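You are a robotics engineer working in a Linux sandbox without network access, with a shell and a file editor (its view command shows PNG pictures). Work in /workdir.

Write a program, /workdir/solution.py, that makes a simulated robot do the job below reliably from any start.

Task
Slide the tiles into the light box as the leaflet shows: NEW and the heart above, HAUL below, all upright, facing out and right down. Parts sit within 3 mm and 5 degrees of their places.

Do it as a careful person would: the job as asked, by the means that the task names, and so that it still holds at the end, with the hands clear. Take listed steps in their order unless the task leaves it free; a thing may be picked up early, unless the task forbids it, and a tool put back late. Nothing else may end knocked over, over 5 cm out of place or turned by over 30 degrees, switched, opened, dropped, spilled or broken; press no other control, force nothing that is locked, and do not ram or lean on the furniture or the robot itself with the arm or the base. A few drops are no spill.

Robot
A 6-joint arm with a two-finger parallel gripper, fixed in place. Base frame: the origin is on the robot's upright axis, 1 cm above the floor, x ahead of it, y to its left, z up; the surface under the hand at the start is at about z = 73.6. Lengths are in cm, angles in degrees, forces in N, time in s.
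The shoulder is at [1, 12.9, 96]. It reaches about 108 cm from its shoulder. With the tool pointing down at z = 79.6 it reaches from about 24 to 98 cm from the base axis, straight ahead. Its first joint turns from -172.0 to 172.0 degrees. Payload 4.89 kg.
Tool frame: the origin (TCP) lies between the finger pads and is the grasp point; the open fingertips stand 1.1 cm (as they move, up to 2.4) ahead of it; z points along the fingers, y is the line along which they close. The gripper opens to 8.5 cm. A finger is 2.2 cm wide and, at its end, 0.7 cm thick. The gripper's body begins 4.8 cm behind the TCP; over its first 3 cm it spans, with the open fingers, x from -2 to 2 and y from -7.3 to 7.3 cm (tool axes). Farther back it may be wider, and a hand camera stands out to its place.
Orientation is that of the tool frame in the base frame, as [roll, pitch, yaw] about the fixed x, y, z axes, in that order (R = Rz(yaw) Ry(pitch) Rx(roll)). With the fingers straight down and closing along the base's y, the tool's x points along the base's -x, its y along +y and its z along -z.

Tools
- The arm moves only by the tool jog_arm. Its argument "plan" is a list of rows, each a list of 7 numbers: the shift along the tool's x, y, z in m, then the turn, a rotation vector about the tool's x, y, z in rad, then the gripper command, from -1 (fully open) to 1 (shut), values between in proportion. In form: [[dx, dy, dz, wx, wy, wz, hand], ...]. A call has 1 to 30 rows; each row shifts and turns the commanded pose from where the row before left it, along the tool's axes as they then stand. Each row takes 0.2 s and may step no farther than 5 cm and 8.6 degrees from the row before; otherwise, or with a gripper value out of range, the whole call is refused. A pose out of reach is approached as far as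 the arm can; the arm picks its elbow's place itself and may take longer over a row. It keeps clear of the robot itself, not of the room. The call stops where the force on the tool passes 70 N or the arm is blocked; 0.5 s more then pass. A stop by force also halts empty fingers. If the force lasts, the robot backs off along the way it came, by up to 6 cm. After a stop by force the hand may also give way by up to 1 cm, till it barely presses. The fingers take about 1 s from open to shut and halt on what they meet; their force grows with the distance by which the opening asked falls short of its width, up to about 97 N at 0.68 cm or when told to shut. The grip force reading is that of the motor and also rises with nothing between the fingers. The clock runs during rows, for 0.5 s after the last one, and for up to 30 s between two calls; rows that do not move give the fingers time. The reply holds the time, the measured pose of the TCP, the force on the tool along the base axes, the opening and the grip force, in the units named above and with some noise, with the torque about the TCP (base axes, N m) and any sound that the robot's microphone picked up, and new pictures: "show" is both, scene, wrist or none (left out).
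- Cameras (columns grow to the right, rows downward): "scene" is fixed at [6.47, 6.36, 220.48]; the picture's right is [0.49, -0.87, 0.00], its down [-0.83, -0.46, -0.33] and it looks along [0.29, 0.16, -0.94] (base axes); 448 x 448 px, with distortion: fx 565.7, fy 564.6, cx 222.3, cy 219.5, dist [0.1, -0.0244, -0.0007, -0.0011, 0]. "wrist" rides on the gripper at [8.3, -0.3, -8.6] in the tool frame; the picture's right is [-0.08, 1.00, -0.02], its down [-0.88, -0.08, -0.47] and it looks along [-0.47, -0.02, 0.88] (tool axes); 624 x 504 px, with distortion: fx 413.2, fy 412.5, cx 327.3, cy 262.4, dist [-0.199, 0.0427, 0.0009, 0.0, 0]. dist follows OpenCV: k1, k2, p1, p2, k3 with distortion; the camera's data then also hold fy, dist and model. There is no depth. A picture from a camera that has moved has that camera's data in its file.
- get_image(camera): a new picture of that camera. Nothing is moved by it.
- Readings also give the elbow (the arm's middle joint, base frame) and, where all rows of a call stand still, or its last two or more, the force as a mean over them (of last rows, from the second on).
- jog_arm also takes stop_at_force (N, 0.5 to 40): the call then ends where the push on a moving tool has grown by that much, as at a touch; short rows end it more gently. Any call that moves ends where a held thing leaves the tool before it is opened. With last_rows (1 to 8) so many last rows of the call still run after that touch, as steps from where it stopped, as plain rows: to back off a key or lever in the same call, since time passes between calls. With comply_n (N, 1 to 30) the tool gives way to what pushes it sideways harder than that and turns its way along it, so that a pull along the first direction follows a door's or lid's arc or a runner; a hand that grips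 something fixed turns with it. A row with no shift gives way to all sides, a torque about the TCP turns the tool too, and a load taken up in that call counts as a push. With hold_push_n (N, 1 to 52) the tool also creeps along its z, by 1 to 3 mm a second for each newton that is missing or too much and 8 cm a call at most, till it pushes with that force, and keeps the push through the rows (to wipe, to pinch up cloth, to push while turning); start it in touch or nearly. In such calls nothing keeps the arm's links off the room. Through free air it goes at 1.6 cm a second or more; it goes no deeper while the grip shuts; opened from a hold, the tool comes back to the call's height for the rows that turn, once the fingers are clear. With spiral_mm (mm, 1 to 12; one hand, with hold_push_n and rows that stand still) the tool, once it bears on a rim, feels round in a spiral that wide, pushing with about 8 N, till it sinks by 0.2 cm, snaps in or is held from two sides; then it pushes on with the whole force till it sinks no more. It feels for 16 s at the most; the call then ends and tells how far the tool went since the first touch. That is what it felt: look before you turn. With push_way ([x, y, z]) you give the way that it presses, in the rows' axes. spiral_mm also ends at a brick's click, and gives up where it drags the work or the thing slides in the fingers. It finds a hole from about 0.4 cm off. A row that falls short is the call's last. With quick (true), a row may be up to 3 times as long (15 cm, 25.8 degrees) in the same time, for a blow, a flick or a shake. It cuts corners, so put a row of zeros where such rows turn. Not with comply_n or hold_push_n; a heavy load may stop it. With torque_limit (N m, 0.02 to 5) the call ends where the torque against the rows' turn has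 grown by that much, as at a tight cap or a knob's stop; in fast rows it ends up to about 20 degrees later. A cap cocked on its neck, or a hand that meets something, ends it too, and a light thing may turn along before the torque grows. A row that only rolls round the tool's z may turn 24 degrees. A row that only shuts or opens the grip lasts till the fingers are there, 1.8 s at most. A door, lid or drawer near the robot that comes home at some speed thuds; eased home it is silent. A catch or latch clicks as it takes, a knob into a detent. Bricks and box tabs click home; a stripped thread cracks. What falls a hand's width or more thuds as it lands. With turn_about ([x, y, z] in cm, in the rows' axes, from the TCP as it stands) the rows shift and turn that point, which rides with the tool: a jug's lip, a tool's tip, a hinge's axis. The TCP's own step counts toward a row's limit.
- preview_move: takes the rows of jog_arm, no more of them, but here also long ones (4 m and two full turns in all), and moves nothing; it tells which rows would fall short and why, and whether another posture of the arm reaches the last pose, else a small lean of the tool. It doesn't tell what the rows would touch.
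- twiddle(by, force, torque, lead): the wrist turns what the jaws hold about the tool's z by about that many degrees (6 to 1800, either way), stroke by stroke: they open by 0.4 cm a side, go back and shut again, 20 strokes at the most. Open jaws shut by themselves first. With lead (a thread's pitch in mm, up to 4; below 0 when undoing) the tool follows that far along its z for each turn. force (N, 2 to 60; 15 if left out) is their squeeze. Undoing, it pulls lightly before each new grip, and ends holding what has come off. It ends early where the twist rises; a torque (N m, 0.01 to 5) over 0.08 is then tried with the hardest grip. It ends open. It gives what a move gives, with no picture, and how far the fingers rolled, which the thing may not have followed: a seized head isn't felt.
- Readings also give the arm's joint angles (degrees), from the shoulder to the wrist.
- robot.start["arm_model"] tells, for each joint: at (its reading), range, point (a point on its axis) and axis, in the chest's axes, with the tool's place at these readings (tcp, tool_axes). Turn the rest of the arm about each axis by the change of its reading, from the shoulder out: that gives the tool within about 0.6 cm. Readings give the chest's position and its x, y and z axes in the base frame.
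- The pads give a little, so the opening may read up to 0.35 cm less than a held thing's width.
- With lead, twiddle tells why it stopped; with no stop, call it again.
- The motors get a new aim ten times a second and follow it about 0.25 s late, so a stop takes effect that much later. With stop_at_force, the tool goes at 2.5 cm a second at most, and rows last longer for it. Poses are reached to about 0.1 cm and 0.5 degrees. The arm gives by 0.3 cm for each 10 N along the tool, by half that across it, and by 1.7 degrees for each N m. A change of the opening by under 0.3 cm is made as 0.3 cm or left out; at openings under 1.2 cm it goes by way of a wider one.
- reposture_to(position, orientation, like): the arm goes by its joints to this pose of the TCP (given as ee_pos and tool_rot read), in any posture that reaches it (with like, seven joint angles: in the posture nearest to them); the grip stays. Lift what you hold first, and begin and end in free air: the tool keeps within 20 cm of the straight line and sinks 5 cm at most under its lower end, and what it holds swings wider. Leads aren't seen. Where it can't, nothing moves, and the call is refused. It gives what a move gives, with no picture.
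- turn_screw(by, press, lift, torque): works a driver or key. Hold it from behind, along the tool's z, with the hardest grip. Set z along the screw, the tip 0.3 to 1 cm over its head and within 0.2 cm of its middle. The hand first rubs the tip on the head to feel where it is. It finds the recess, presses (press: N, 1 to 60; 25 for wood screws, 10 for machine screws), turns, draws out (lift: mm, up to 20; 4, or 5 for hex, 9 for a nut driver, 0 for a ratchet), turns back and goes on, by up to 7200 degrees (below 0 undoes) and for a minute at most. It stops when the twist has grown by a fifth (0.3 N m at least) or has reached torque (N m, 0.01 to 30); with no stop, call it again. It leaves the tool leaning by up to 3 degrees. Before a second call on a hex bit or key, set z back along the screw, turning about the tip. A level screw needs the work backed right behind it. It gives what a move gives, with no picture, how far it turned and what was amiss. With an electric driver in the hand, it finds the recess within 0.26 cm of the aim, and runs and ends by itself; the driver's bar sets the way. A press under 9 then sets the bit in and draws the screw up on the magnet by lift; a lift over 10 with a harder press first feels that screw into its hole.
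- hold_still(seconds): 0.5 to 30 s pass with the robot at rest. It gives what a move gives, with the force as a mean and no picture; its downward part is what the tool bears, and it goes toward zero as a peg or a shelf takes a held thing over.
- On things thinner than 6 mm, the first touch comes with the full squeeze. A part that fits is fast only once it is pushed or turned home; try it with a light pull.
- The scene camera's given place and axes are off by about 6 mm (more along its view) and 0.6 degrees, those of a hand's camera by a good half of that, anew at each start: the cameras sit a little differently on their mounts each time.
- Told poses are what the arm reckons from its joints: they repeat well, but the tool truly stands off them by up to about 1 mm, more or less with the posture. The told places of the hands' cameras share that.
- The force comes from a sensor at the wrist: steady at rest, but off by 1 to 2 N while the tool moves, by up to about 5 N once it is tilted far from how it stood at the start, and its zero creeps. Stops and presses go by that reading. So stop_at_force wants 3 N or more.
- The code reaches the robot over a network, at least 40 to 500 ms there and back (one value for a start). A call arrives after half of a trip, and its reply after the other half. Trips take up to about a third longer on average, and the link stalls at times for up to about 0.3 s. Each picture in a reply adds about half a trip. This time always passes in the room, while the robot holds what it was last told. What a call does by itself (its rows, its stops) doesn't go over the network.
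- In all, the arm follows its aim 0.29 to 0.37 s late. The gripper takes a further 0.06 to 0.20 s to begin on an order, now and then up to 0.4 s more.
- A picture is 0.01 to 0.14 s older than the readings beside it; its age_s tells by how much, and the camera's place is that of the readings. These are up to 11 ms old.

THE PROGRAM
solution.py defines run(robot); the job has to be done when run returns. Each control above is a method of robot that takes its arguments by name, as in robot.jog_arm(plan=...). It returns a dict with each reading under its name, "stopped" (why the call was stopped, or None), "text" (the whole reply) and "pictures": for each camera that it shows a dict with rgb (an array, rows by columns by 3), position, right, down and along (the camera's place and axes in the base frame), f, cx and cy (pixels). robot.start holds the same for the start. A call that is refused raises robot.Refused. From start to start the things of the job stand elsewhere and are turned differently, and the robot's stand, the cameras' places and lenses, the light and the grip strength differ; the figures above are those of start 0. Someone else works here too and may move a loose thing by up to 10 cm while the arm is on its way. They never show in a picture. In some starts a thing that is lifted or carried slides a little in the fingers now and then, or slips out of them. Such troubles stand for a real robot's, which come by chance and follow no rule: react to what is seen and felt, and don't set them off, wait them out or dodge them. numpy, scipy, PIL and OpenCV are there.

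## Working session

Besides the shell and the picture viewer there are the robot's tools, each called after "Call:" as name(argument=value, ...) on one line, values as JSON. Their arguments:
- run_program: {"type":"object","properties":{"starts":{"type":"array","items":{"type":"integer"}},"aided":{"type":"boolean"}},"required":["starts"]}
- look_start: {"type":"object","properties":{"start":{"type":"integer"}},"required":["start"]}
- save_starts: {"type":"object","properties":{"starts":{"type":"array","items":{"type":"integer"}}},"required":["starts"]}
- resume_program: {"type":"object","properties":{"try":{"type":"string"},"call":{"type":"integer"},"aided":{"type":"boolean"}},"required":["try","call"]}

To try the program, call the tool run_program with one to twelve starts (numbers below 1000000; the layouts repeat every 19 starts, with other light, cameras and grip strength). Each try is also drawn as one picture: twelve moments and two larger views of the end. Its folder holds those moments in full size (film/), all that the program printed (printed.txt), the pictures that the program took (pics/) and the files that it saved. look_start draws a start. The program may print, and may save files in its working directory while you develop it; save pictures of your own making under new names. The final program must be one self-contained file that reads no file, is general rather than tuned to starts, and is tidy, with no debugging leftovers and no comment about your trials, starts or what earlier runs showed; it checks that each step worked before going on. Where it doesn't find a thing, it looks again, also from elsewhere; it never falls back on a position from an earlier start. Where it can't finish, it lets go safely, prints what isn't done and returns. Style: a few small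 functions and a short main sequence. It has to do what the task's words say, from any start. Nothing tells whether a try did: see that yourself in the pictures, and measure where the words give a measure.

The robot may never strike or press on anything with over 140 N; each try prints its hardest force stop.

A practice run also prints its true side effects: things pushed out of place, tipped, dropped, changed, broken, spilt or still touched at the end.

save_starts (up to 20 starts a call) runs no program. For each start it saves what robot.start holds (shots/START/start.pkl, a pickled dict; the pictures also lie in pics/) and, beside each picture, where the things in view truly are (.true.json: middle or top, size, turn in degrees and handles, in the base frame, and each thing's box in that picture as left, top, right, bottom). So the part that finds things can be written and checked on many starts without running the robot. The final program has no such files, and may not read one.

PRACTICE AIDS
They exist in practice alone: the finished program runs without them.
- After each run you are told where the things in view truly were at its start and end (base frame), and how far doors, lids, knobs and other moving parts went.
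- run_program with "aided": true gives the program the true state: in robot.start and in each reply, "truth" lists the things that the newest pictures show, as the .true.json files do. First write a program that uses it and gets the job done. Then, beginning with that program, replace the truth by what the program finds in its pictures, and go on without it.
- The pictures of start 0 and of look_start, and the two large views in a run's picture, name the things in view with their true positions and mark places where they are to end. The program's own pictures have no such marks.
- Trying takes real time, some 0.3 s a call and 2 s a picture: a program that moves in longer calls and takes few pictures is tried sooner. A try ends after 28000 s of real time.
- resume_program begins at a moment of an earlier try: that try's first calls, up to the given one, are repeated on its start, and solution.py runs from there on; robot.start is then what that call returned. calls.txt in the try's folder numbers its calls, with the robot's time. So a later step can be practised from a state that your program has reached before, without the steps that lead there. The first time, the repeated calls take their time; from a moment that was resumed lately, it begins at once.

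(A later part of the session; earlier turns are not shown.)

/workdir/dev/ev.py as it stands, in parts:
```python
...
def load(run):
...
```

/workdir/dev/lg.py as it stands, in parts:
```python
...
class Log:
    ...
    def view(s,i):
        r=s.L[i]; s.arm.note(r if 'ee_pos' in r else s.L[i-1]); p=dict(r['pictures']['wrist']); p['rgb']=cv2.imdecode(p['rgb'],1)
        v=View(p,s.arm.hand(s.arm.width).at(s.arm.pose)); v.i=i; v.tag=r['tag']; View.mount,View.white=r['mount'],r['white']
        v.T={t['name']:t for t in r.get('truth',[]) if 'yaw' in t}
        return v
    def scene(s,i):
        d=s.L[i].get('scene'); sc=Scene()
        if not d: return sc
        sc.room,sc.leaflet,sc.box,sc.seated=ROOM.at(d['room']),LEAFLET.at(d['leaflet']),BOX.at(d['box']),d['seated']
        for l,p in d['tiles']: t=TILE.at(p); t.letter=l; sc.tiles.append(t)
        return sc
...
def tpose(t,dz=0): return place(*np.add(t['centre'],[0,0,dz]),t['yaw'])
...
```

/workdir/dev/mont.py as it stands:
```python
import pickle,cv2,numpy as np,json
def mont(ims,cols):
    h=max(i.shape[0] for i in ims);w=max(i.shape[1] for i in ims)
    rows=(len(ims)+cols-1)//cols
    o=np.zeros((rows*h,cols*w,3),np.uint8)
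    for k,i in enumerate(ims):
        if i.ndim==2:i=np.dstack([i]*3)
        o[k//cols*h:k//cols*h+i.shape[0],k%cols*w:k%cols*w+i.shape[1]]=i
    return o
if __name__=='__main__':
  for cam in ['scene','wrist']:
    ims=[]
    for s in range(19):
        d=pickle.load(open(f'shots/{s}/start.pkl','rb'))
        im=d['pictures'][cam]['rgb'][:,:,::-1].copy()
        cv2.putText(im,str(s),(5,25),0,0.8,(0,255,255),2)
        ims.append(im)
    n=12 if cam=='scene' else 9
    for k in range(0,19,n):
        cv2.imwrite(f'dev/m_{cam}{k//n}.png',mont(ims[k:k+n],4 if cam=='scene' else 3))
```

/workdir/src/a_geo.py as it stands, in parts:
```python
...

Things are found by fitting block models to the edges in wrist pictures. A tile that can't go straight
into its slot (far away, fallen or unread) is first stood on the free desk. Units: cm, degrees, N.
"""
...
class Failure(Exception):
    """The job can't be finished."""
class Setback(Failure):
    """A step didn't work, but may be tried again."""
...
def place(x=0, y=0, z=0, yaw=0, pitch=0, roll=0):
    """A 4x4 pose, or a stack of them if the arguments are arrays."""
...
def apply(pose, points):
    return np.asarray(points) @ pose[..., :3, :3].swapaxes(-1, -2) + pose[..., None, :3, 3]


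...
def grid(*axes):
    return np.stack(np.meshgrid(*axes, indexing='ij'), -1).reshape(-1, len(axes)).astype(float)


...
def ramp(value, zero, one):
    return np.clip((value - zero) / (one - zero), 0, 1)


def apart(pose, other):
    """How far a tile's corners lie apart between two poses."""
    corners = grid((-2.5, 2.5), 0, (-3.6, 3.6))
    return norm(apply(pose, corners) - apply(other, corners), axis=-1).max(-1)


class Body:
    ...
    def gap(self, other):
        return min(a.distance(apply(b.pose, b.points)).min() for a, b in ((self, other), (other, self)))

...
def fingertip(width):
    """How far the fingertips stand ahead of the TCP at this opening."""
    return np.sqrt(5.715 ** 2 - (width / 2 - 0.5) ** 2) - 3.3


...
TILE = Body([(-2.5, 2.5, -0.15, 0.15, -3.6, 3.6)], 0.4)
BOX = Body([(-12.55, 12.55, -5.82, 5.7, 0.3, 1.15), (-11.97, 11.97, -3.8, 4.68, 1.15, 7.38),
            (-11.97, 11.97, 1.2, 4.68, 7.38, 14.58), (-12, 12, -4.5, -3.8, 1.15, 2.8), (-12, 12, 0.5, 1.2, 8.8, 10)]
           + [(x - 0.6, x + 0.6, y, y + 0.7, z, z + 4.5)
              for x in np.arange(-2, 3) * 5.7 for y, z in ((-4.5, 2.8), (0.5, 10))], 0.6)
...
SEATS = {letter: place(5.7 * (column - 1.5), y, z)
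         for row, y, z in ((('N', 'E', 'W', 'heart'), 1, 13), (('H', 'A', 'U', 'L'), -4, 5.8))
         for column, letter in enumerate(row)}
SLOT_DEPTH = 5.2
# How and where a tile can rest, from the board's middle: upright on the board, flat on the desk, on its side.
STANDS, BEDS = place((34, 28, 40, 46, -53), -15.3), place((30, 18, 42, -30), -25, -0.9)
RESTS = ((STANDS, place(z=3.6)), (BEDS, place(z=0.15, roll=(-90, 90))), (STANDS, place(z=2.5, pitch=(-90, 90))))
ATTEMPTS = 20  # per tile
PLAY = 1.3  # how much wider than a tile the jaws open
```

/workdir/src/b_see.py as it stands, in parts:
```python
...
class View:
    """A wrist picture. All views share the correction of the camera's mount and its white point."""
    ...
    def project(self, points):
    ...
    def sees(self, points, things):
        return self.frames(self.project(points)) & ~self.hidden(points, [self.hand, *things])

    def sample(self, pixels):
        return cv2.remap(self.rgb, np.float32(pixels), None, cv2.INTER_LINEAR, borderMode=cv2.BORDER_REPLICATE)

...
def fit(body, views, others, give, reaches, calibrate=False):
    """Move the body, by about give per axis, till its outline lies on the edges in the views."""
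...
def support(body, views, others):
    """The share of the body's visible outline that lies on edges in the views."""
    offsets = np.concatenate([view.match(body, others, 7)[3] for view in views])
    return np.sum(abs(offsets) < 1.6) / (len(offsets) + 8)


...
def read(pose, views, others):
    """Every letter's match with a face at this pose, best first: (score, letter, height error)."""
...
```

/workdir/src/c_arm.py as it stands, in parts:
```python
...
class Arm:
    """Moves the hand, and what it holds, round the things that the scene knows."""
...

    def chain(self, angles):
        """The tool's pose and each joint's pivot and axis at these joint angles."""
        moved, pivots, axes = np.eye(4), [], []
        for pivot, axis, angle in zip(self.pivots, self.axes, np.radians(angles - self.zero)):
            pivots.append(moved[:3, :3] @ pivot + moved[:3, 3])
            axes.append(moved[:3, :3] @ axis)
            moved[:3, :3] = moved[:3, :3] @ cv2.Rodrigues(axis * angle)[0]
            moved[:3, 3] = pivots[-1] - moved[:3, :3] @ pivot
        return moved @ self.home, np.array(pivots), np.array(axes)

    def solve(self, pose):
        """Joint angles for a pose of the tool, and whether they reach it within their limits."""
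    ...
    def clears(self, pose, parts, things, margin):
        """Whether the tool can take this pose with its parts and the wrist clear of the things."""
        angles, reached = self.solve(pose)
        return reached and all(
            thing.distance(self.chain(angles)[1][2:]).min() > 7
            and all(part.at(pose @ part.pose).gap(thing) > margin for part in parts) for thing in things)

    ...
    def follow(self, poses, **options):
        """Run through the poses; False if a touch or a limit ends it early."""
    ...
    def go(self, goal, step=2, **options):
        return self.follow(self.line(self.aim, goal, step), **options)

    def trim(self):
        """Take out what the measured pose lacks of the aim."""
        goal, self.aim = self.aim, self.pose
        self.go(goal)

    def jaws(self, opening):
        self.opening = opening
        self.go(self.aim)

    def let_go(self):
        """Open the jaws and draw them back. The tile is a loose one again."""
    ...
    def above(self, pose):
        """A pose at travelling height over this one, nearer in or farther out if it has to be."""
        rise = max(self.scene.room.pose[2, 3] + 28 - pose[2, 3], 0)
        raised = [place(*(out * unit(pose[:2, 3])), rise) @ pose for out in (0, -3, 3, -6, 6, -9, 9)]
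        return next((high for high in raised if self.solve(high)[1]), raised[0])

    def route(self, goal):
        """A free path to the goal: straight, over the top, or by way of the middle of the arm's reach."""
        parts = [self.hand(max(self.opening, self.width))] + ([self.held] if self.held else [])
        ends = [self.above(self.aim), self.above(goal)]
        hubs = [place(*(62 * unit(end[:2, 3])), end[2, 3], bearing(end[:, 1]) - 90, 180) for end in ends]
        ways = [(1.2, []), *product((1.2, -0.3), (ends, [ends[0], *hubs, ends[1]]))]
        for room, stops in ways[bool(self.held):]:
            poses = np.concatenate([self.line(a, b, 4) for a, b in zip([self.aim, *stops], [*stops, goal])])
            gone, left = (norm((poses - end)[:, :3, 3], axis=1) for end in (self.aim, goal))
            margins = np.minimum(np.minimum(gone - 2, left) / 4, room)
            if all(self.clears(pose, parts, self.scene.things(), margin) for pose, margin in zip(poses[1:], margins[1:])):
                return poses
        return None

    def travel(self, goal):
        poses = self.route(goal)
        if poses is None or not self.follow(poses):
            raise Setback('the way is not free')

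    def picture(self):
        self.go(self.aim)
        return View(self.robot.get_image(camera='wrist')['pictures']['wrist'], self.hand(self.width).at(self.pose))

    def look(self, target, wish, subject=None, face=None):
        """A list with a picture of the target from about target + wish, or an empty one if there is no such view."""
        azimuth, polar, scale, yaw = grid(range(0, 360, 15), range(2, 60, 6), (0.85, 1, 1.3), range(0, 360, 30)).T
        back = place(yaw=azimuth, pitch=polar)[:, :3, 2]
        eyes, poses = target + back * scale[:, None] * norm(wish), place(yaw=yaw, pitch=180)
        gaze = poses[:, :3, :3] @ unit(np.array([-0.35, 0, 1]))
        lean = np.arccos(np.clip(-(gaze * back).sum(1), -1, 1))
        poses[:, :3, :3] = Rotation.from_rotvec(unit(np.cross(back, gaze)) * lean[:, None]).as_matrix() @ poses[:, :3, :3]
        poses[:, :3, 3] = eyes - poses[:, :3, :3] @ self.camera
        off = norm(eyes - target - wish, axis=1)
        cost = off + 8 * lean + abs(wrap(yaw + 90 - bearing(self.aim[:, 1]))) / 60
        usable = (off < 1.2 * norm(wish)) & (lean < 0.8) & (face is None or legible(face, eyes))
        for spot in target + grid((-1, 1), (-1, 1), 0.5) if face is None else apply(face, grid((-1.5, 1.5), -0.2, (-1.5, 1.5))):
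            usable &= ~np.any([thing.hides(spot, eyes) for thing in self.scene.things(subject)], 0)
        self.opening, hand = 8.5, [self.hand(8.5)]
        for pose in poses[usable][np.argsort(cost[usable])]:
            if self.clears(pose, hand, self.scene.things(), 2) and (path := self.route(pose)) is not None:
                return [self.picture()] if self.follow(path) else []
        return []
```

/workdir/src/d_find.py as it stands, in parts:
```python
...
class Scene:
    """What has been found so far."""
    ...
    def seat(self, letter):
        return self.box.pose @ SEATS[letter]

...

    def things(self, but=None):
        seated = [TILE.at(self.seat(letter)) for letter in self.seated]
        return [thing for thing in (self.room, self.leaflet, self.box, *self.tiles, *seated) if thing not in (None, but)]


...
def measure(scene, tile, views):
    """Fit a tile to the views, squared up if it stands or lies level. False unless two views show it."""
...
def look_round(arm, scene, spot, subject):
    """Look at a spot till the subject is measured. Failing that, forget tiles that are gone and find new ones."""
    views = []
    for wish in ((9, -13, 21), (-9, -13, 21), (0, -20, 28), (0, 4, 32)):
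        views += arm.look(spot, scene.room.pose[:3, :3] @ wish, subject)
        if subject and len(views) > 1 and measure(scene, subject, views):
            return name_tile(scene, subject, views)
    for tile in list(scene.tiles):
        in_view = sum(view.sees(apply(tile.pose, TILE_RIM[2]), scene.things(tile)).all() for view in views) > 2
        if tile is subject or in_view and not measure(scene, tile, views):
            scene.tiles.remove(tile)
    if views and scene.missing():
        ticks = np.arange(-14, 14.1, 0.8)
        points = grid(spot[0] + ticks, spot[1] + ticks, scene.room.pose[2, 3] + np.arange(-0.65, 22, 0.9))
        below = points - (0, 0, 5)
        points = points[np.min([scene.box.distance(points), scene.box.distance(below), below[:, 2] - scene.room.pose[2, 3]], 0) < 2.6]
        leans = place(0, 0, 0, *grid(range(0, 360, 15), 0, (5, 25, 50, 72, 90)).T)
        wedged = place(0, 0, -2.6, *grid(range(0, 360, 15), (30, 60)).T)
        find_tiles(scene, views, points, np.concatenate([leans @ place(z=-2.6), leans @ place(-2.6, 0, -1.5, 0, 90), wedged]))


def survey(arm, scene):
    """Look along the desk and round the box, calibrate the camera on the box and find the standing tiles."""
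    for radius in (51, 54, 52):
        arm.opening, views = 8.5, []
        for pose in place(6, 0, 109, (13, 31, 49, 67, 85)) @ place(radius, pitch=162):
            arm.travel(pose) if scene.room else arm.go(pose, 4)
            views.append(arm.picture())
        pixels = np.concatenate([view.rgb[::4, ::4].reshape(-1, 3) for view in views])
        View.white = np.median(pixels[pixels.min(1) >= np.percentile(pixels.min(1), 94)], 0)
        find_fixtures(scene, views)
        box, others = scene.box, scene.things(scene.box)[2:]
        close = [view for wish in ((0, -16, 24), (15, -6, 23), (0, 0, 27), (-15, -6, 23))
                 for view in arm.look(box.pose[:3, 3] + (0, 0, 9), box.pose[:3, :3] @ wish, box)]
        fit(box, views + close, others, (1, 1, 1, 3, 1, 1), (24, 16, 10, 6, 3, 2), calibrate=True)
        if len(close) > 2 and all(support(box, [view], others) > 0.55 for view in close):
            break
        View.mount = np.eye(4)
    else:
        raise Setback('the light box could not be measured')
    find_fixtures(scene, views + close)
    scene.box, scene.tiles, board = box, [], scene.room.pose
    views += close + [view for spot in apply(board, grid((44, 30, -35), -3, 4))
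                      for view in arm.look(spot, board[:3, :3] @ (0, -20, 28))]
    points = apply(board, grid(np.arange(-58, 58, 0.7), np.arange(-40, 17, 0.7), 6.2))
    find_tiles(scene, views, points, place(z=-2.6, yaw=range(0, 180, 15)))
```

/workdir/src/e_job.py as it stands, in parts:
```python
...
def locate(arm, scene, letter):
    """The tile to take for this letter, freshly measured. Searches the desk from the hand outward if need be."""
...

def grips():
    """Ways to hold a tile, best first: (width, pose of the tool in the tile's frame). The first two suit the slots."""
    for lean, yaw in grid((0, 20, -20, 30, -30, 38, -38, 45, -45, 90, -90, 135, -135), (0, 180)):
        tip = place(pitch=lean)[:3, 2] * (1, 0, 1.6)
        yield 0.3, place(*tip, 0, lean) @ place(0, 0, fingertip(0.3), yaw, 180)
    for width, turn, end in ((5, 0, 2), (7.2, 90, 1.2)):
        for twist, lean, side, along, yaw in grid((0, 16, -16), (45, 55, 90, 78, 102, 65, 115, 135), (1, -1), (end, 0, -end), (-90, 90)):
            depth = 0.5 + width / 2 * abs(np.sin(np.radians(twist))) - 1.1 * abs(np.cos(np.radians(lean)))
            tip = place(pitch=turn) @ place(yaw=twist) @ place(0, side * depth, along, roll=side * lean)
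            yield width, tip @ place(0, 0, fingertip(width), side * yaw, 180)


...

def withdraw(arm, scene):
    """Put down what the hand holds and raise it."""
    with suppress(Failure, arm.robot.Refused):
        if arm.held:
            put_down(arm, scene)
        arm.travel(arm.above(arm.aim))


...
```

```bash
cd /workdir && ls; ls dev; cat dev/build.py dev/wrap.py dev/drop.py dev/stand.py; ls runs | tail -30
```

```text
dev
pics
runs
shots
solution.py
src
start0
trace.txt
a.png
a12.png
a4.png
a8.png
aided.py
b.png
build.py
c.png
c1.py
c2.py
c3.py
c4.py
c5.py
c6.py
cal.pkl
drop.py
e1.py
e2.py
e3.py
e4.py
e5.py
e6.py
e7.py
e8.py
e9.py
ev.py
f1.py
f2.py
f3.py
f4.py
g1.py
g2.py
g3.py
glyphs.pkl
h1.py
h2.py
head.py
kin.py
lg.py
lib.py
m0.npy
m003.npy
m_scene0.png
m_scene1.png
m_wrist0.png
m_wrist1.png
m_wrist2.png
mont.py
o1.txt
o2.txt
room.pkl
sh2.py
show.py
src_012
stand.py
sub.py
t1.py
t2.py
t3.py
tiles.pkl
tr.py
wrap.py
import sys,glob,re
s='\n'.join(re.sub(r'^from \w+ import \*\n\n','',open(f).read()) for f in sorted(glob.glob('/workdir/src/*.py')))
for extra in sys.argv[1:]: s+=open('/workdir/dev/%s.py'%extra).read()
open('/workdir/solution.py','w').write(s); print(s.count('\n'),'lines')


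# ================================================================ dev wrapper
import pickle as _pk, inspect as _ins, time as _time, traceback as _tb
_LOG, _OUT, _S, _run = [], open('trace.txt', 'w'), {'t': 0}, run
np.set_printoptions(suppress=True, precision=2, linewidth=200)
def _p(*a):
    print('%6.1f %4d' % (_S['t'], len(_LOG)), *a, file=_OUT, flush=True)
def _f(P):
    if P is None: return None
    sc = _S.get('scene')
    if sc is not None and sc.room is not None: P = inv(sc.room.pose) @ P
    return np.round(np.r_[P[:3, 3], Rotation.from_matrix(P[:3, :3]).as_euler('xyz', degrees=True)], 2)
class _Robot:
    def __init__(s, r): s.r, s.start, s.Refused = r, r.start, r.Refused; _LOG.append(dict(r.start, tag='start'))
    def __getattr__(s, name):
        def call(**kw):
            tag = '/'.join(f.function for f in _ins.stack(0)[1:][::-1] if f.filename == __file__ and f.function not in ('run', 'g', 'follow', '<listcomp>', 'fit_tile', 'attempt'))
            kw = _hook(s.r, tag, name, kw)
            r = _post(getattr(s.r, name)(**kw)); _S['t'] = r.get('t', _S['t']); _S['truth'] = r.get('truth') or _S.get('truth', [])
            q = dict(r, tag=tag, mount=View.mount, white=View.white); q['pictures'] = {k: dict(v, rgb=cv2.imencode('.png', v['rgb'])[1]) for k, v in r['pictures'].items()}
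            sc = _S.get('scene')
            if r['pictures'] and sc.room: q['scene'] = dict(room=sc.room.pose, leaflet=sc.leaflet.pose, box=sc.box.pose, tiles=[(t.letter, t.pose) for t in sc.tiles], seated=list(sc.seated), released=sc.released)
            if 'ee_pos' in r: _p('     ', tag, len(kw['plan']), r['ee_pos'], r['tool_rot'], r['wrist_force'], r['gripper_width'], (r['stopped'] or '')[:50], r.get('sound', ''), r.get('out of reach, approached as far as the arm can', ''))
            else: _p('      PIC', tag, *['%s%s y%d t%d' % (t['name'].split()[-2], _f(place(*t['centre']))[:3], t['yaw'], t['tilt']) for t in r.get('truth', []) if 'tile' in t['name'] and t.get('tilt', 0) > 1])
            _LOG.append(q)
            return r
        return call
def _hook(robot, tag, name, kw): return kw
def _post(r): return r
def _trace(name, fmt):
    f = globals()[name]
    def g(*a, **k):
        t0 = _time.process_time(); r = f(*a, **k); _p(name, fmt(r, *a), '[%.0fs]' % (_time.process_time() - t0)); return r
    globals()[name] = g
_tl = lambda sc: ' '.join('%s(%.1f,%.1f,%.1f)' % (t.letter, *_f(t.pose)[:3]) for t in sc.tiles)
_trace('measure', lambda r, sc, t, v: (r, t.letter, _f(t.pose), [round(float(support(t, [x], sc.things(t))), 2) for x in v]))
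_trace('survey', lambda r, a, sc: (_f(sc.box.pose), _f(sc.leaflet.pose), View.mount[:3, 3], _tl(sc)))
_trace('look_round', lambda r, a, sc, *_: _tl(sc))
_trace('choose', lambda r, a, sc, l: (l, r and r.letter))
_plans = plans
def plans(a, sc, t):
    for r in _plans(a, sc, t):
        _p('plan', t.letter, _f(t.pose), r[2], r[0], r[1][:3, 2], r[1][:3, 3]); yield r
for _n in ('insert', 'unseated'): _trace(_n, lambda r, *a: (r, a[2:]))
_read = read
def read(*a):
    r = _read(*a)
    if _ins.stack(0)[1].function == 'shows': _p('read', [(round(float(x[0]), 2), x[1], round(x[2], 2)) for x in r[:2]])
    return r
_support = support
def support(*a):
    r = _support(*a)
    if _ins.currentframe().f_back.f_code.co_name == 'track_box': _p('boxsup', round(r, 2), (inv(_S['scene'].box.pose) @ a[0].pose)[:3, 3])
    if _ins.currentframe().f_back.f_code.co_name == 'measure_in_hand': _p('inhand', round(r, 2), _f(a[0].pose))
    return r
_init = Scene.__init__
def _i(s): _init(s); _S['scene'] = s
Scene.__init__ = _i
_sb = Setback.__init__
Setback.__init__ = lambda s, m: (_p('SETBACK', m), Exception.__init__(s, m))[1]
def run(robot):
    try: _run(_Robot(robot))
    except Exception: _p(_tb.format_exc()); print(_tb.format_exc()[-1200:])
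    finally: _pk.dump(_LOG, open('log.pkl', 'wb')); print('t', _S['t'], 'calls', len(_LOG), 'cpu', round(_time.process_time()), 'MB', __import__('resource').getrusage(0).ru_maxrss // 1000, _S['scene'].seated)

# ---- drop injection
_rng = np.random.default_rng(); _D = dict(left=set(_rng.choice(list(SEATS), 5, replace=False)), row=None, fire=False)
def _hook(robot, tag, name, kw):
    arm = _S.get('arm')
    if name != 'jog_arm' or arm is None or not arm.held: return kw
    plan = [list(r) for r in kw['plan']]; hand = max(1 - (arm.width + 1.0) / 4.25, -1)
    if tag == 'pick/go' and arm.held.letter in _D['left']:
        _D['left'].discard(arm.held.letter)
        _D['row'] = None if _rng.random() < .25 else int(_rng.choice([3, 4, 4, 5, 6, 7, 8, 9, 10, 11, 12, 12, 14, 16, 23]))
        if _D['row'] is None:
            _D['fire'] = True; return dict(kw, plan=plan + [[0] * 6 + [hand]])
    elif _D['row'] and tag in ('insert/travel', 'put_down'):
        plan = plan[:_D['row']]; _D['row'] = None; _D['fire'] = True
        for r in plan[-2:]: r[6] = hand
        return dict(kw, plan=plan)
    return kw
def _post(r):
    if _D['fire']: _D['fire'] = False; _p('INJECT'); return dict(r, stopped='injected', text=r['text'] + ' left the tool')
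    return r
_ainit = Arm.__init__
def _ai(s, *a): _ainit(s, *a); _S['arm'] = s
Arm.__init__ = _ai
ATTEMPTS = 10
_fit_tile = fit_tile
def fit_tile(arm, scene, letter):
    try: _fit_tile(arm, scene, letter)
    except Failure as e: print('FAIL', e); _p('FAIL', e)

def _run(robot):
    scene = Scene(); arm = Arm(robot, scene); arm.go(place(6, 0, 109, 13) @ place(51, pitch=162), 4)
    def truth(): return {t['name']: t for t in robot.r.get_image(camera='wrist')['truth'] if 'yaw' in t}
    T = truth(); P = lambda t: place(*t['centre'], t['yaw'])
    board = P(T['letter t tile']) @ place(-46.5, 6.5, -3.6); scene.room = ROOM.at(board)
    scene.tiles = [TILE.at(P(t)) for n, t in T.items() if 'tile' in n]
    name = min((n for n in T if 'tile' in n), key=lambda n: norm(np.subtract(T[n]['centre'][:2], (60, 10))))
    scene.tiles = [t for t in scene.tiles if apart(t.pose, P(T[name])) > 1]
    t = T[name]; rest = board @ place(30, -27, 2.7); res = {}
    edge = next(g for g in grips() if g[0] > 1 and g[1][2, 0] < 0)[1]
    for k in range(37):
        mode = 'ABCDEF'[k % 6]; flat = 60 < t['tilt'] < 120
        yaw = bearing(board[:, 0]); yaw += wrap(2 * (t['yaw'] - yaw)) / 2
        pose = place(*t['centre'], yaw, 0, -90 if flat else 0)
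        width, tool = (5, edge) if flat or k % 7 % 2 else next(grips())
        arm.opening = width + PLAY; grasp = pose @ tool
        arm.go(grasp @ place(z=-7), 4); arm.go(grasp @ place(z=-2)); arm.trim(); arm.go(grasp, 0.3, stop_at_force=5)
        arm.jaws(max(width - 0.7, 0)); tool = tool @ place(z=-(inv(arm.pose) @ grasp)[2, 3])
        arm.go(place(z=8) @ arm.aim); arm.go(place(z=4) @ rest @ tool, 3); arm.go(place(z=1) @ rest @ tool); arm.trim(); z0 = arm.pose[2, 3]
        if mode == 'D':
            foot = truth()[name]['foot_top_z'][0]; arm.go(place(z=board[2, 3] - 0.87 - foot) @ arm.aim)
        else: arm.go(place(z=-2) @ arm.aim, 0.05 if mode == 'E' else 0.15, stop_at_force=3 if mode == 'E' else 4)
        z1 = arm.pose[2, 3]
        if mode in 'BF': arm.go(place(z=0.15) @ arm.aim)
        if mode in 'CF': arm.jaws(width - 0.12) if width > 1 else 0
        a = truth()[name]
        arm.jaws(width + (0.3 if mode in 'CF' else PLAY)); b = truth().get(name, {})
        arm.go(place(z=2) @ arm.aim @ place(z=-6)); arm.opening = 8; arm.go(place(z=14) @ rest @ place(0, 0, 0, 90, 180), 4); t = truth()[name]
        res.setdefault(mode, []).append('%s%.2f/%.1f:%d>%s>%d' % ('f' if width < 1 else 'E' if flat else 'e', z0 - z1, a['foot_top_z'][0] - board[2, 3], min(a['tilt'], 180 - a['tilt']), min(b['tilt'], 180 - b['tilt']) if b else '?', min(t['tilt'], 180 - t['tilt'])))
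    for m in res: print(m, *res[m])
008_start17
011_start1
011_start10
011_start15
011_start17
011_start5
011_start8
012_start1
012_start10
012_start15
012_start17
012_start2
012_start3
012_start5
012_start8
013_start2001
013_start2002
013_start2003
013_start2004
013_start2005
013_start2006
013_start2007
013_start2008
013_start2009
013_start2010
014_start2001
014_start2004
014_start2008
015_start2001
015_start2004
```

View /workdir/start0/pics/000_scene.png

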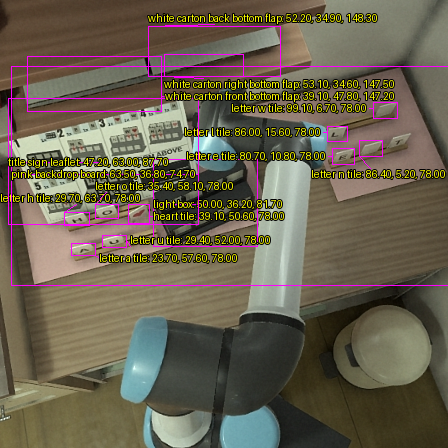

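```bash
cd /workdir && grep -h " plan " runs/01[1-3]_*/trace.txt | awk '{print}' | grep -E "\[ *4[5-7]\.[0-9 ]* +[2-4]\." | cut -c1-170 | head -30; cat dev/lg.py | head -50; ls shots | head -40
```

```text
 782.5  378 plan U [46.49  3.7   3.58  0.    0.    0.11] False 0.3 [ 0.34  0.   -0.94] [-1.16  0.    3.76]
 557.6  231 plan H [46.54  3.6   3.6   0.    0.    0.23] False 0.3 [ 0.5   0.   -0.87] [-1.7   0.    3.47]
 257.3  113 plan W [  46.49    3.56    3.73    0.      0.   -179.87] True 0.3 [ 0.  0. -1.] [0. 0. 4.]
 270.8  120 plan W [  46.49    3.52    3.77    0.      0.   -179.78] True 0.3 [ 0.  0. -1.] [0. 0. 4.]
 270.8  120 plan W [  46.49    3.52    3.77    0.      0.   -179.78] True 0.3 [-0.  0. -1.] [0. 0. 4.]
 270.8  120 plan W [  46.49    3.52    3.77    0.      0.   -179.78] False 0.3 [ 0.  0. -1.] [0. 0. 4.]
 284.3  127 plan W [  46.49    3.53    3.75    0.      0.   -179.94] True 0.3 [ 0.  0. -1.] [0. 0. 4.]
 284.3  127 plan W [  46.49    3.53    3.75    0.      0.   -179.94] True 0.3 [-0.  0. -1.] [0. 0. 4.]
 284.3  127 plan W [  46.49    3.53    3.75    0.      0.   -179.94] False 0.3 [ 0.  0. -1.] [0. 0. 4.]
 284.3  127 plan W [  46.49    3.53    3.75    0.      0.   -179.94] False 0.3 [-0.  0. -1.] [0. 0. 4.]
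 284.3  127 plan W [  46.49    3.53    3.75    0.      0.   -179.94] False 0.3 [-0.34  0.   -0.94] [1.16 0.   3.76]
 277.0  133 plan heart [46.43  3.64  3.63  0.    0.    0.26] True 0.3 [ 0.  0. -1.] [0. 0. 4.]
 669.7  270 plan H [46.52  3.53  3.75  0.    0.    0.17] False 0.3 [ 0.34  0.   -0.94] [-1.16  0.    3.76]
 756.0  302 plan H [45.74  2.57  5.08  0.    0.   -0.33] False 0.3 [ 0.34  0.   -0.94] [-1.16  0.    3.76]
1463.5  600 plan L [  46.34    3.57    3.65    0.      0.   -180.  ] True 0.3 [ 0.  0. -1.] [0. 0. 4.]
1838.8  820 plan U [46.48  3.88  3.66  0.    0.    0.29] True 0.3 [ 0.  0. -1.] [0. 0. 4.]
1168.9  545 plan H [  46.56    3.58    3.61    0.      0.   -179.89] True 0.3 [ 0.  0. -1.] [0. 0. 4.]
 167.4   50 plan N [ 46.46   3.54   3.58   0.     0.   179.92] False 0.3 [-0.34  0.   -0.94] [1.16 0.   3.76]
1428.9  565 plan U [46.54  3.61  3.64  0.    0.   -0.12] False 0.3 [ 0.34  0.   -0.94] [-1.16  0.    3.76]
1464.5  582 plan U [46.53  3.5   3.56  0.    0.   -0.43] False 0.3 [ 0.34  0.   -0.94] [-1.16  0.    3.76]
1486.5  592 plan U [46.55  3.5   3.56  0.    0.   -0.48] False 0.3 [ 0.5   0.   -0.87] [-1.7   0.    3.47]
import sys,pickle,time,glob,types,re,os
sys.path[:0]=['/workdir/src','/workdir/dev']
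from e_job import *
import d_find,e_job,b_see,c_arm
from mont import mont
np.set_printoptions(suppress=True,linewidth=170,precision=2,legacy='1.25')
class Log:
    def __init__(s,run):
        s.run=run; s.L=pickle.load(open('/workdir/runs/'+run+'/log.pkl','rb'))
        s.arm=Arm(types.SimpleNamespace(start=s.L[0]),Scene())
        s.pics=[i for i,r in enumerate(s.L) if i and r['pictures']]
    def tagged(s,pat): return [i for i in s.pics if re.search(pat,s.L[i]['tag'])]
    def view(s,i):
        r=s.L[i]; s.arm.note(r if 'ee_pos' in r else s.L[i-1]); p=dict(r['pictures']['wrist']); p['rgb']=cv2.imdecode(p['rgb'],1)
        v=View(p,s.arm.hand(s.arm.width).at(s.arm.pose)); v.i=i; v.tag=r['tag']; View.mount,View.white=r['mount'],r['white']
        v.T={t['name']:t for t in r.get('truth',[]) if 'yaw' in t}
        return v
    def scene(s,i):
        d=s.L[i].get('scene'); sc=Scene()
        if not d: return sc
        sc.room,sc.leaflet,sc.box,sc.seated=ROOM.at(d['room']),LEAFLET.at(d['leaflet']),BOX.at(d['box']),d['seated']
        for l,p in d['tiles']: t=TILE.at(p); t.letter=l; sc.tiles.append(t)
        return sc
def draw(v,bodies,others=[],sc=1,crop=None):
    im=cv2.resize(v.lens['rgb'][...,::-1],None,fx=sc,fy=sc,interpolation=cv2.INTER_CUBIC if sc>1 else cv2.INTER_AREA)
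    for b in bodies:
        local,px,nm,off=v.match(b,[o for o in others if o is not b],7)
        if len(local):
          for u,o in zip(v.project(apply(b.pose,local)),off): cv2.circle(im,tuple(np.int32(((u+.5)*sc-.5)*16)),14,(0,255,0) if abs(o)<1.6 else (0,0,255),-1,cv2.LINE_AA,4)
    if crop is not None:
        c=v.project(crop[0][None])[0]*sc; im=cv2.getRectSubPix(im,(int(crop[1]*sc),)*2,(float(c[0]),float(c[1])))
    im=im[::-1,::-1].copy(); cv2.putText(im,'%s %s'%(v.i,v.tag.replace('/picture','')[-25:]),(5,20),0,.5,(0,255,255),1); return im
def tpose(t,dz=0): return place(*np.add(t['centre'],[0,0,dz]),t['yaw'])
def err(A,B):
    D=inv(A)@B; return np.round(np.r_[D[:3,3],np.degrees(turn_of(D))],2)
if __name__=='__main__':
    run,cols,sc,pat=sys.argv[1:5]; G=Log(run); ims=[]
    ids=[i for i in G.pics for a in pat.split(',') if int(a.split('-')[0])<=i<=int(a.split('-')[-1])] if pat[0].isdigit() else G.tagged(pat)
    for i in ids[:24]:
        v=G.view(i); S=G.scene(i); ims.append(draw(v,[] if sys.argv[5:] or not S.room else S.tiles+[S.box],S.things(),float(sc)))
    cv2.imwrite('/workdir/dev/a.png',mont(ims,int(cols)))
0
1
10
1000
1001
1002
1003
1004
11
12
13
14
15
16
17
18
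19
2
20
3
36
38
4
5
57
6
7
8
9
```

```bash
cd /workdir && export OMP_NUM_THREADS=1 OPENBLAS_NUM_THREADS=1 && ls shots/0 shots/0/pics && cat > dev/i1.py <<'E'
from lg import *
import json
for d in sorted(os.listdir('/workdir/shots'),key=int):
    st=pickle.load(open(f'/workdir/shots/{d}/start.pkl','rb'))
    J=json.load(open(glob.glob(f'/workdir/shots/{d}/pics/*scene*.true.json')[0]))
    J=J if isinstance(J,list) else J['things']
    T={t['name']:t for t in J if 'yaw' in t}
    if 'letter t tile' not in T: print(d,'no T'); continue
    board=tpose(T['letter t tile'])@place(-46.5,6.5,-3.6)
    arm=Arm(types.SimpleNamespace(start=st),Scene())
    out=[]
    for u,v in ((46.5,3.5),(38.5,3.5),(38.5,-6.5)):
        P=board@place(u,v,3.6)
        ok=[round(np.degrees(np.arccos(-t[2,2]))) for w,t in islice(grips(),18) if all(arm.solve(p)[1] for p in (P@t,place(z=3)@P@t))]
        out.append((round(norm(P[:2,3])),ok[:1]))
    L={n.split()[-2]:np.round((inv(board)@tpose(t))[:2,3]).astype(int).tolist() for n,t in T.items() if 'tile' in n}
    far=[k for k,p in L.items() if p[0]>44 and p[1]>0]
    print(d,out,far,[p for p in L.values() if p[1]==-13], np.round((inv(board))[:2,3]))
E
cd dev && python3 i1.py
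```

```text
shots/0:
pics
start.pkl

shots/0/pics:
000_scene.json
000_scene.png
000_scene.true.json
000_wrist.json
000_wrist.png
000_wrist.true.json
0 no T
1 no T
2 no T
3 no T
4 no T
5 no T
6 no T
7 no T
8 [(88, [0]), (84, [0]), (75, [0])] ['l'] [[-43, -13]] [ -6. -67.]
9 [(94, [0]), (89, [0]), (81, [0])] ['n'] [[-35, -13], [-43, -13]] [-10. -71.]
10 no T
11 no T
12 no T
13 no T
14 no T
15 no T
16 no T
17 no T
18 no T
19 no T
20 no T
36 no T
38 no T
57 no T
1000 no T
1001 no T
1002 no T
1003 no T
1004 [(100, [20]), (95, [0]), (87, [0])] ['h'] [[-43, -13]] [-22. -69.]
```

```bash
cd /workdir/dev && export OMP_NUM_THREADS=1 OPENBLAS_NUM_THREADS=1 && python3 - <<'E'
import re
s=open('i1.py').read()
s=s.replace("""    if 'letter t tile' not in T: print(d,'no T'); continue
    board=tpose(T['letter t tile'])@place(-46.5,6.5,-3.6)
""","""    if 'letter o tile' not in T: print(d,'no O'); continue
    board=tpose(T['letter o tile'])@place(35,4.5,-3.6)
""")
open('i1.py','w').write(s)
E
python3 i1.py
```

```text
0 [(100, [20]), (95, [0]), (87, [0])] ['w'] [[-43, -13], [-35, -13]] [-20. -71.]
1 no O
2 [(96, [0]), (92, [0]), (84, [0])] ['w'] [[-43, -13], [-35, -13]] [-11. -74.]
3 [(93, [0]), (89, [0]), (81, [0])] ['heart'] [] [-11. -71.]
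4 [(101, [20]), (97, [20]), (88, [0])] ['a'] [[-43, -13], [-35, -13]] [-10. -80.]
5 no O
6 no O
7 [(102, [20]), (97, [0]), (89, [0])] ['h'] [[-43, -13], [-35, -13]] [-17. -76.]
8 no O
9 no O
10 no O
11 no O
12 no O
13 [(96, [0]), (91, [0]), (83, [0])] [] [[-43, -13]] [-15. -70.]
14 no O
15 no O
16 [(100, [20]), (95, [0]), (87, [0])] ['h'] [[-43, -13]] [-22. -70.]
17 no O
18 no O
19 [(100, [20]), (95, [0]), (87, [0])] ['w'] [[-43, -13], [-35, -13]] [-20. -71.]
20 no O
36 no O
38 [(100, [20]), (95, [0]), (87, [0])] ['w'] [[-43, -13], [-35, -13]] [-20. -71.]
57 [(100, [20]), (95, [0]), (87, [0])] ['w'] [[-43, -13], [-35, -13]] [-20. -71.]
1000 [(91, [0]), (86, [0]), (79, [0])] ['u'] [[-35, -13], [-43, -13]] [-12. -66.]
1001 no O
1002 [(100, [20]), (95, [0]), (88, [0])] ['n'] [[-43, -13], [-35, -13]] [-23. -69.]
1003 no O
1004 no O
```

```bash
cd /workdir/dev && export OMP_NUM_THREADS=1 OPENBLAS_NUM_THREADS=1 && cat > i2.py <<'E'
from lg import *
ims=[]
for run in sys.argv[1:]:
    G=Log(run); best=None
    for i in G.pics[5:60]:
        v=G.view(i); S=G.scene(i)
        if not S.room: continue
        P=apply(S.leaflet.pose,grid(np.linspace(-20,20,9),-.1,np.linspace(12,28,4)))
        sc=v.sees(P,[]).mean()-0.003*norm(v.eye-P.mean(0))
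        if best is None or sc>best[0]: best=(sc,i)
    v=G.view(best[1]); S=G.scene(best[1])
    f=grid(np.arange(30,0,-.075),0,np.arange(-21,21,.075))[:,::-1].reshape(400,560,3)
    ims.append(np.uint8(np.clip(v.sample(v.project(apply(S.leaflet.pose,f))),0,255))[...,::-1])
cv2.imwrite('a.png',np.hstack(ims))
E
python3 i2.py 013_start2001 013_start2005
```

```text
(no output)
```

View /workdir/dev/a.png

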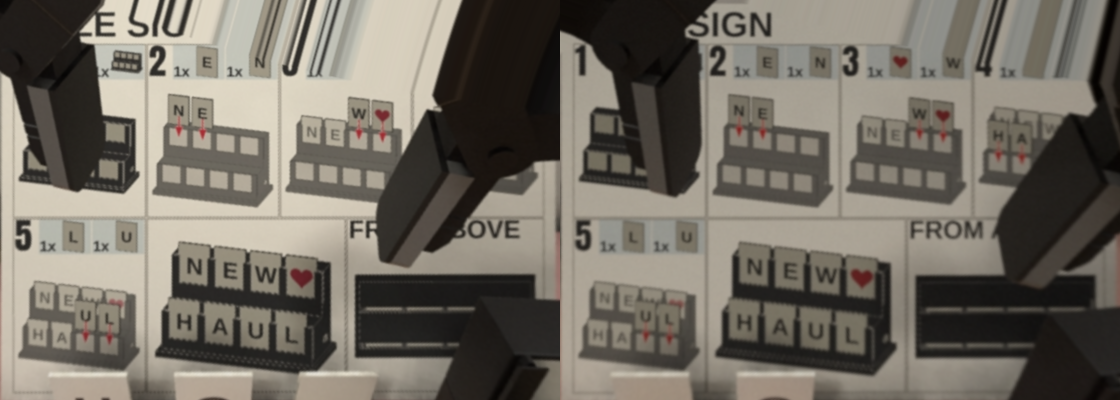

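```bash
cd /workdir && cp -r src dev/src_015 && cat dev/sub.py && python3 - <<'E'
def sub(f,a,b):
    s=open('/workdir/src/'+f).read(); assert s.count(a)==1,(f,a,s.count(a)); open('/workdir/src/'+f,'w').write(s.replace(a,b))
sub('a_geo.py','''# How and where a tile can rest, from the board's middle: upright on the board, flat on the desk, on its side.
STANDS, BEDS = place((34, 28, 40, 46, -53), -15.3), place((30, 18, 42, -30), -25, -0.9)
RESTS = ((STANDS, place(z=3.6)), (BEDS, place(z=0.15, roll=(-90, 90))), (STANDS, place(z=2.5, pitch=(-90, 90))))
''','''# Where on the desk a tile can be left, from the board's middle, and how: upright, face up, face down, on a side.
SPOTS = place((17, 30, 17, 42, -30), (-17, -27, -27, -27, -27), -0.9)
STANCES = place(z=(3.6, 0.15, 0.15, 2.5, 2.5), pitch=(0, 0, 0, -90, 90), roll=(0, -90, 90, 0, 0))
''')
sub('a_geo.py','''A tile that can't go straight
into its slot (far away, fallen or unread) is first stood on the free desk. Units: cm, degrees, N.''','''A fallen tile that can't go
straight into its slot is first turned over on the desk. Units: cm, degrees, N.''')
sub('b_see.py','[self.hand, *things]','self.hand + things')
sub('c_arm.py','''    def chain(self, angles):''','''    def parts(self):
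        return [self.hand(max(self.opening, self.width))] + ([self.held] if self.held else [])

    def chain(self, angles):''')
sub('c_arm.py','''        parts = [self.hand(max(self.opening, self.width))] + ([self.held] if self.held else [])
        ends = [self.above(self.aim), self.above(goal)]
''','''        parts, ends = self.parts(), [self.above(self.aim), self.above(goal)]
''')
sub('c_arm.py','''        return View(self.robot.get_image(camera='wrist')['pictures']['wrist'], self.hand(self.width).at(self.pose))
''','''        hand = [part.at(self.pose @ part.pose) for part in self.parts()]
        return View(self.robot.get_image(camera='wrist')['pictures']['wrist'], hand)
''')
sub('c_arm.py','''        self.opening, hand = 8.5, [self.hand(8.5)]
''','''        self.opening = self.opening if self.held else 8.5
        hand = self.parts()
''')
sub('d_find.py','''        arm.opening, views = 8.5, []
''','''        views = []
''')
sub('d_find.py','''    scene.box, scene.tiles, board = box, [], scene.room.pose
    views += close + [view for spot in apply(board, grid((44, 30, -35), -3, 4))
                      for view in arm.look(spot, board[:3, :3] @ (0, -20, 28))]
''','''    scene.box = box
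    return views + close


def find_racked(arm, scene, views):
    """Look at the racks and find the tiles that stand."""
    board = scene.room.pose
    for spot in apply(board, grid((44, 30, -35), -3, 4)):
        views += arm.look(spot, board[:3, :3] @ (0, -20, 28))
''')
sub('d_find.py','''"""Look along the desk and round the box, calibrate the camera on the box and find the standing tiles."""''','''"""Look along the desk and round the box, find the fixtures and calibrate the camera on the box."""''')
s=open('/workdir/src/e_job.py').read()
head=s[:s.index('def grips():')]
open('/workdir/src/e_job.py','w').write(head+'''def neighbour(arm, scene, tile):
    """The nearest tile of the sign that crowds this one, freshly measured."""
    crowd = [other for other in scene.tiles if other is not tile and other.letter in (None, *SEATS)]
    other = min(crowd, key=tile.gap, default=None)
    if other and tile.gap(other) < 6:
        look_round(arm, scene, other.pose[:3, 3], other)
        if other in scene.tiles and other.letter in (None, *SEATS):
            return other
    scene.tiles = [other for other in scene.tiles if other is not tile]  # so that it is sought afresh
    raise Setback('the tile is out of reach')


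def grips():
    """Ways to hold a tile, by its faces or by its edges, best first: (width, pose of the tool in the tile's frame)."""
    for lean, side, yaw in grid((0, 12, 20, 28, 38, 45, 90, 135), (1, -1), (0, 180))[2:]:
        tip = place(pitch=side * lean)[:3, 2] * (1, 0, 2.4 if lean else 1.6)
        yield 0.3, place(*tip, 0, side * lean) @ place(0, 0, fingertip(0.3), yaw, 180)
    for width, turn, end in ((5, 0, 2), (7.2, 90, 1.2)):
        for twist, lean, side, along, yaw in grid((0, 16, -16), (45, 55, 90, 78, 102, 65, 115, 135), (1, -1), (end, 0, -end), (-90, 90)):
            depth = 0.5 + width / 2 * abs(np.sin(np.radians(twist))) - 1.1 * abs(np.cos(np.radians(lean)))
            tip = place(pitch=turn) @ place(yaw=twist) @ place(0, side * depth, along, roll=side * lean)
            yield width, tip @ place(0, 0, fingertip(width), side * yaw, 180)


def slot_depth(arm, scene, letter, width, tool):
    """How deep the hand can guide a tile so held into its slot; 0 if it can't."""
    square, hand = abs(tool[:3, 1]).max() > 0.99 and tool[2, 2] < -0.55, [arm.hand(width + PLAY)]
    for depth in (4.8, 2, 1.6, 1.2) if square else ():
        pose = scene.seat(letter) @ place(z=SLOT_DEPTH - depth) @ tool
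        if arm.clears(pose, hand, scene.things()[:3] + scene.sign(), 0.2) and arm.solve(arm.above(pose))[1]:
            return depth
    return 0


def rests(arm, scene, stance, width, tool):
    """Yield the poses on free spots in which a tile so held can be left."""
    for spot, yaw in product(SPOTS, (0, 180, 30, 210, 330, 150, 60, 240, 300, 120, 90, 270)):
        rest = scene.room.pose @ spot @ place(yaw=yaw) @ stance
        if (rest @ tool)[2, 2] < -0.55 and all(TILE.at(rest).gap(thing) > 5 for thing in scene.things(scene.room)) \\
                and all(arm.clears(rest @ tool @ place(z=-back), [arm.hand(width + PLAY)], scene.things(), -0.1) for back in (0, 7)):
            yield rest


def plan_grip(arm, scene, tile, letter):
    """A grip that leads to the letter's slot, else one that leads to a good stance on the desk, else None."""
    def usable(grip):
        grasp, hand = tile.pose @ grip[1], [arm.hand(grip[0] + PLAY)]
        return grasp[2, 2] < -0.55 and all(apart(grasp, miss) > 0.8 for miss in scene.misses) and all(
            arm.clears(pose, hand, scene.things(tile), 0) for pose in (grasp, grasp @ place(z=-7), place(z=3) @ grasp))

    options = []
    for grip in filter(usable, grips()):
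        if tile.letter == letter and slot_depth(arm, scene, letter, *grip):
            return grip
        options.append(grip)
    level = [(width, tool) for width, tool in options if width < 1 or abs(tile.pose @ tool)[2, 1] < 0.15]
    return next((grip for choice, stance in product((level, options), STANCES)
                 for grip in choice for _ in rests(arm, scene, stance, *grip)), None)


def pick(arm, scene, tile, width, tool):
    """Lift the tile with this grip. A grip that misses isn't planned again."""
    scene.misses.append(tile.pose @ tool)
    arm.jaws(width + PLAY)
    arm.travel(tile.pose @ tool @ place(z=-7))
    view = arm.picture()
    if not measure(scene, tile, tile.views[-3:] + [view]) or support(tile, [view], scene.things(tile)) < 0.3:
        raise Setback('the tile is not where it was')
    grasp = tile.pose @ tool
    arm.go(grasp @ place(z=-3.5))
    arm.trim()
    arm.go(grasp, 0.3, stop_at_force=5)
    if apart(arm.aim, grasp) > 0.9:
        arm.go(grasp @ place(z=-7))
        raise Setback('the fingers met something')
    arm.jaws(max(width - 0.7, 0))
    scene.tiles.remove(tile)
    arm.held = TILE.at(place(*(inv(arm.pose) @ grasp)[:3, 3] * (1, 0, 1)) @ inv(tool))
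    arm.held.letter = tile.letter
    arm.go(place(z=3) @ arm.aim, 1)
    scene.misses.clear()


def put_down(arm, scene):
    """Leave the held tile on a free spot, as nearly upright as the grip allows."""
    tool = inv(arm.held.pose)
    for stance in STANCES:
        for rest in rests(arm, scene, stance, arm.width, tool):
            if (path := arm.route(place(z=2) @ rest @ tool)) is not None and arm.follow(path):
                arm.trim()
                arm.go(place(z=-3) @ arm.aim, 0.05, stop_at_force=3.5)
                arm.let_go()
                return
    raise Setback('there is no room to put the tile down')


def track_box(scene, views):
    """Follow small shifts of the box. False if it isn't about where it was."""
    others, trial = scene.things()[3:], BOX.at(scene.box.pose)
    fit(trial, views, others, (0.1, 0.1, 0, 0.3, 0, 0), (8, 5, 3))
    if support(trial, views, others) < 0.55:
        return False
    scene.box.pose = trial.pose
    return True


def insert(arm, scene, letter, deepest):
    """Feel the held tile into its slot, lower it as far as the hand can go and let it slide home."""
    def at(depth, right=0, back=-0.2):
        return scene.seat(letter) @ place(right, back, SLOT_DEPTH - depth) @ inv(arm.held.pose)

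    arm.travel(arm.above(at(-3)))
    depths = np.arange(-2, deepest + 0.1, 0.2)
    for right, back in grid((0, 0.25, -0.25), (-0.2, -0.35, -0.05, -0.5, 0.1)):
        if not track_box(scene, [arm.picture()]):
            break
        arm.go(at(-2.2, right, back))
        arm.trim()
        arm.follow(at(depths, right, back + 0.15 * ramp(depths, 0.6, 1.4)), stop_at_force=9)
        if arm.pose[2, 3] < at(min(deepest - 0.3, 1.5))[2, 3] and track_box(scene, [arm.picture()]):
            return arm.let_go()
        arm.go(at(-2.2, right, back))
    arm.go(arm.above(arm.aim))
    raise Setback('the slot is not where it was')


def unseated(arm, scene, letters):
    """Those of the letters that don't show upright in their windows, at the height of a tile that is right down."""
    def shows(letter):
        readings = read(scene.seat(letter), views, [])
        return any(score > 0.75 and shown == letter and rise < 0.21 for score, shown, rise in readings[:1])

    for wish in ((0, -21, 19), (9, -19, 19), (-9, -19, 19)):
        views = arm.look(scene.box.pose[:3, 3] + (0, 0, 9), scene.box.pose[:3, :3] @ wish, scene.box) if letters else []
        if views and not track_box(scene, views):
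            survey(arm, scene)
        letters = [letter for letter in letters if not shows(letter)]
    return letters


def attempt(arm, scene, letter):
    """Bring a tile one step nearer to its seat. Gives the tile once it is in its slot."""
    if arm.held:
        before = scene.seat(letter)
        survey(arm, scene)
        if apart(before, scene.seat(letter)) < 0.4:  # the box hasn't moved, so the grip is at fault
            return put_down(arm, scene)
    else:
        tile = locate(arm, scene, letter)
        if apart(tile.pose, scene.seat(letter)) < 0.5:
            return tile
        if not (grip := plan_grip(arm, scene, tile, letter)):
            tile = neighbour(arm, scene, tile)
            grip = plan_grip(arm, scene, tile, letter)
        if not grip:
            raise Setback('the tile is out of reach')
        pick(arm, scene, tile, *grip)
    depth = arm.held.letter == letter and slot_depth(arm, scene, letter, arm.width, inv(arm.held.pose))
    return insert(arm, scene, letter, depth) if depth else put_down(arm, scene)


def fit_tile(arm, scene, letter):
    for _ in range(ATTEMPTS):
        try:
            if (tile := attempt(arm, scene, letter)) and not unseated(arm, scene, [letter]):
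                scene.tiles.remove(tile)
                return scene.seated.append(letter)
        except Setback as reason:
            print(f'{letter}: {reason}; trying again.')
    raise Failure(f'{letter} could not be fitted')


'''+s[s.index('def withdraw('):].replace("        survey(arm, scene)\n","        find_racked(arm, scene, survey(arm, scene))\n"))
sub('d_find.py','''    def things(self, but=None):
        seated = [TILE.at(self.seat(letter)) for letter in self.seated]
        return [thing for thing in (self.room, self.leaflet, self.box, *self.tiles, *seated) if thing not in (None, but)]
''','''    def sign(self):
        return [TILE.at(self.seat(letter)) for letter in self.seated]

    def things(self, but=None):
        return [thing for thing in (self.room, self.leaflet, self.box, *self.tiles, *self.sign()) if thing not in (None, but)]
''')
E
cat dev/tr.py dev/c6.py
```

```text
def sub(f,*pairs):
    f='/workdir/'+f; s=open(f).read()
    for a,b in zip(pairs[::2],pairs[1::2]):
        if isinstance(a,tuple):
            i=s.index(a[0]); j=s.index(a[1],i+1) if a[1] else len(s); s=s[:i]+b+s[j:]
        else:
            assert s.count(a)==1,(s.count(a),a); s=s.replace(a,b)
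    open(f,'w').write(s)
"""python3 tr.py run letter [maxlines]: compact story of one tile"""
import sys,re
run,L=sys.argv[1:3]; n=int(sys.argv[3]) if sys.argv[3:] else 40; cur=None; out=[]; last=None
num=lambda s:' '.join('%.1f'%float(x) for x in re.findall(r'-?\d+\.\d*',s))
for l in open('/workdir/runs/%s/trace.txt'%run):
    w=l.split()
    if len(w)<3: continue
    if w[2]=='choose': cur=w[3].strip("(',")
    if cur!=L: continue
    s=None
    if w[2]=='plan': a=re.findall(r'\[(.*?)\]',l); s='plan %s [%s] %s z[%s]'%(w[3],num(a[0]),re.search(r'(True|False) \S+',l)[0],num(a[1]))
    elif w[2] in('SETBACK','FAIL','INJECT','insert'): s=' '.join(w[2:9])
    elif w[2]=='inhand': s='inhand '+num(l.split('inhand')[1])
    elif w[2]=='PIC':
        m=re.search(r' %s\[(.*?)\] (y\S+ t\S+)'%L.lower(),l); t=m and 'true '+num(m[1])+' '+m[2]
        if t and t!=last and 'in_hand' not in l: s=last=t
    elif 'passed' in l or 'blocked' in l: s=l.strip()[:150]
    if s and (not out or s!=out[-1][1]): out.append((w[1],s))
print(run,L,' | '.join('%s %s'%o for o in out[:n]))
"""python3 c6.py batch start:letter ... : last state of failed tiles"""
import sys; sys.path[:0]=['/workdir/dev']
from lg import *
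ims=[]
for a in sys.argv[2:]:
    s,L=a.split(':'); run='%s_start%s'%(sys.argv[1],s); G=Log(run); name='heart tile' if L=='heart' else 'letter %s tile'%L.lower()
    tr=open('/workdir/runs/%s/trace.txt'%run).read(); first=int(re.search(r"(\d+) choose \('%s'"%L,tr)[1]); end=[int(x) for x in re.findall(r'(\d+) FAIL',tr) if int(x)>first][0]
    seen=[(i,t) for i in G.pics if first<=i<=end for t in G.L[i]['truth'] if t['name']==name]; T=seen[-1][1]
    ids=[i for i,t in seen if norm(np.subtract(t['centre'],T['centre']))<.3 and 'look_round' in G.L[i]['tag']]
    S=G.scene(seen[-1][0]); B=inv(S.room.pose)
    print(a,'true',(B@tpose(T))[:3,3],round(bearing((B@tpose(T))[:,0])),T['tilt'],'ids',ids[:4],'rel',(B@G.L[seen[-1][0]]['scene']['released'])[:3,3],'box',(B@S.box.pose)[:2,3],[(t.letter,(B@t.pose)[:3,3].round(1).tolist()) for t in S.tiles if t.letter in (L,None)])
    for i in ids[:3:2] if len(ids)>2 else (ids*2)[:2]:
        v=G.view(i); S=G.scene(i); im=draw(v,[],[],1,(np.array(T['centre']),260)); cv2.putText(im,a,(5,250),0,.6,(0,255,255),2); ims.append(im)
cv2.imwrite('/workdir/dev/a.png',mont(ims,6))
```

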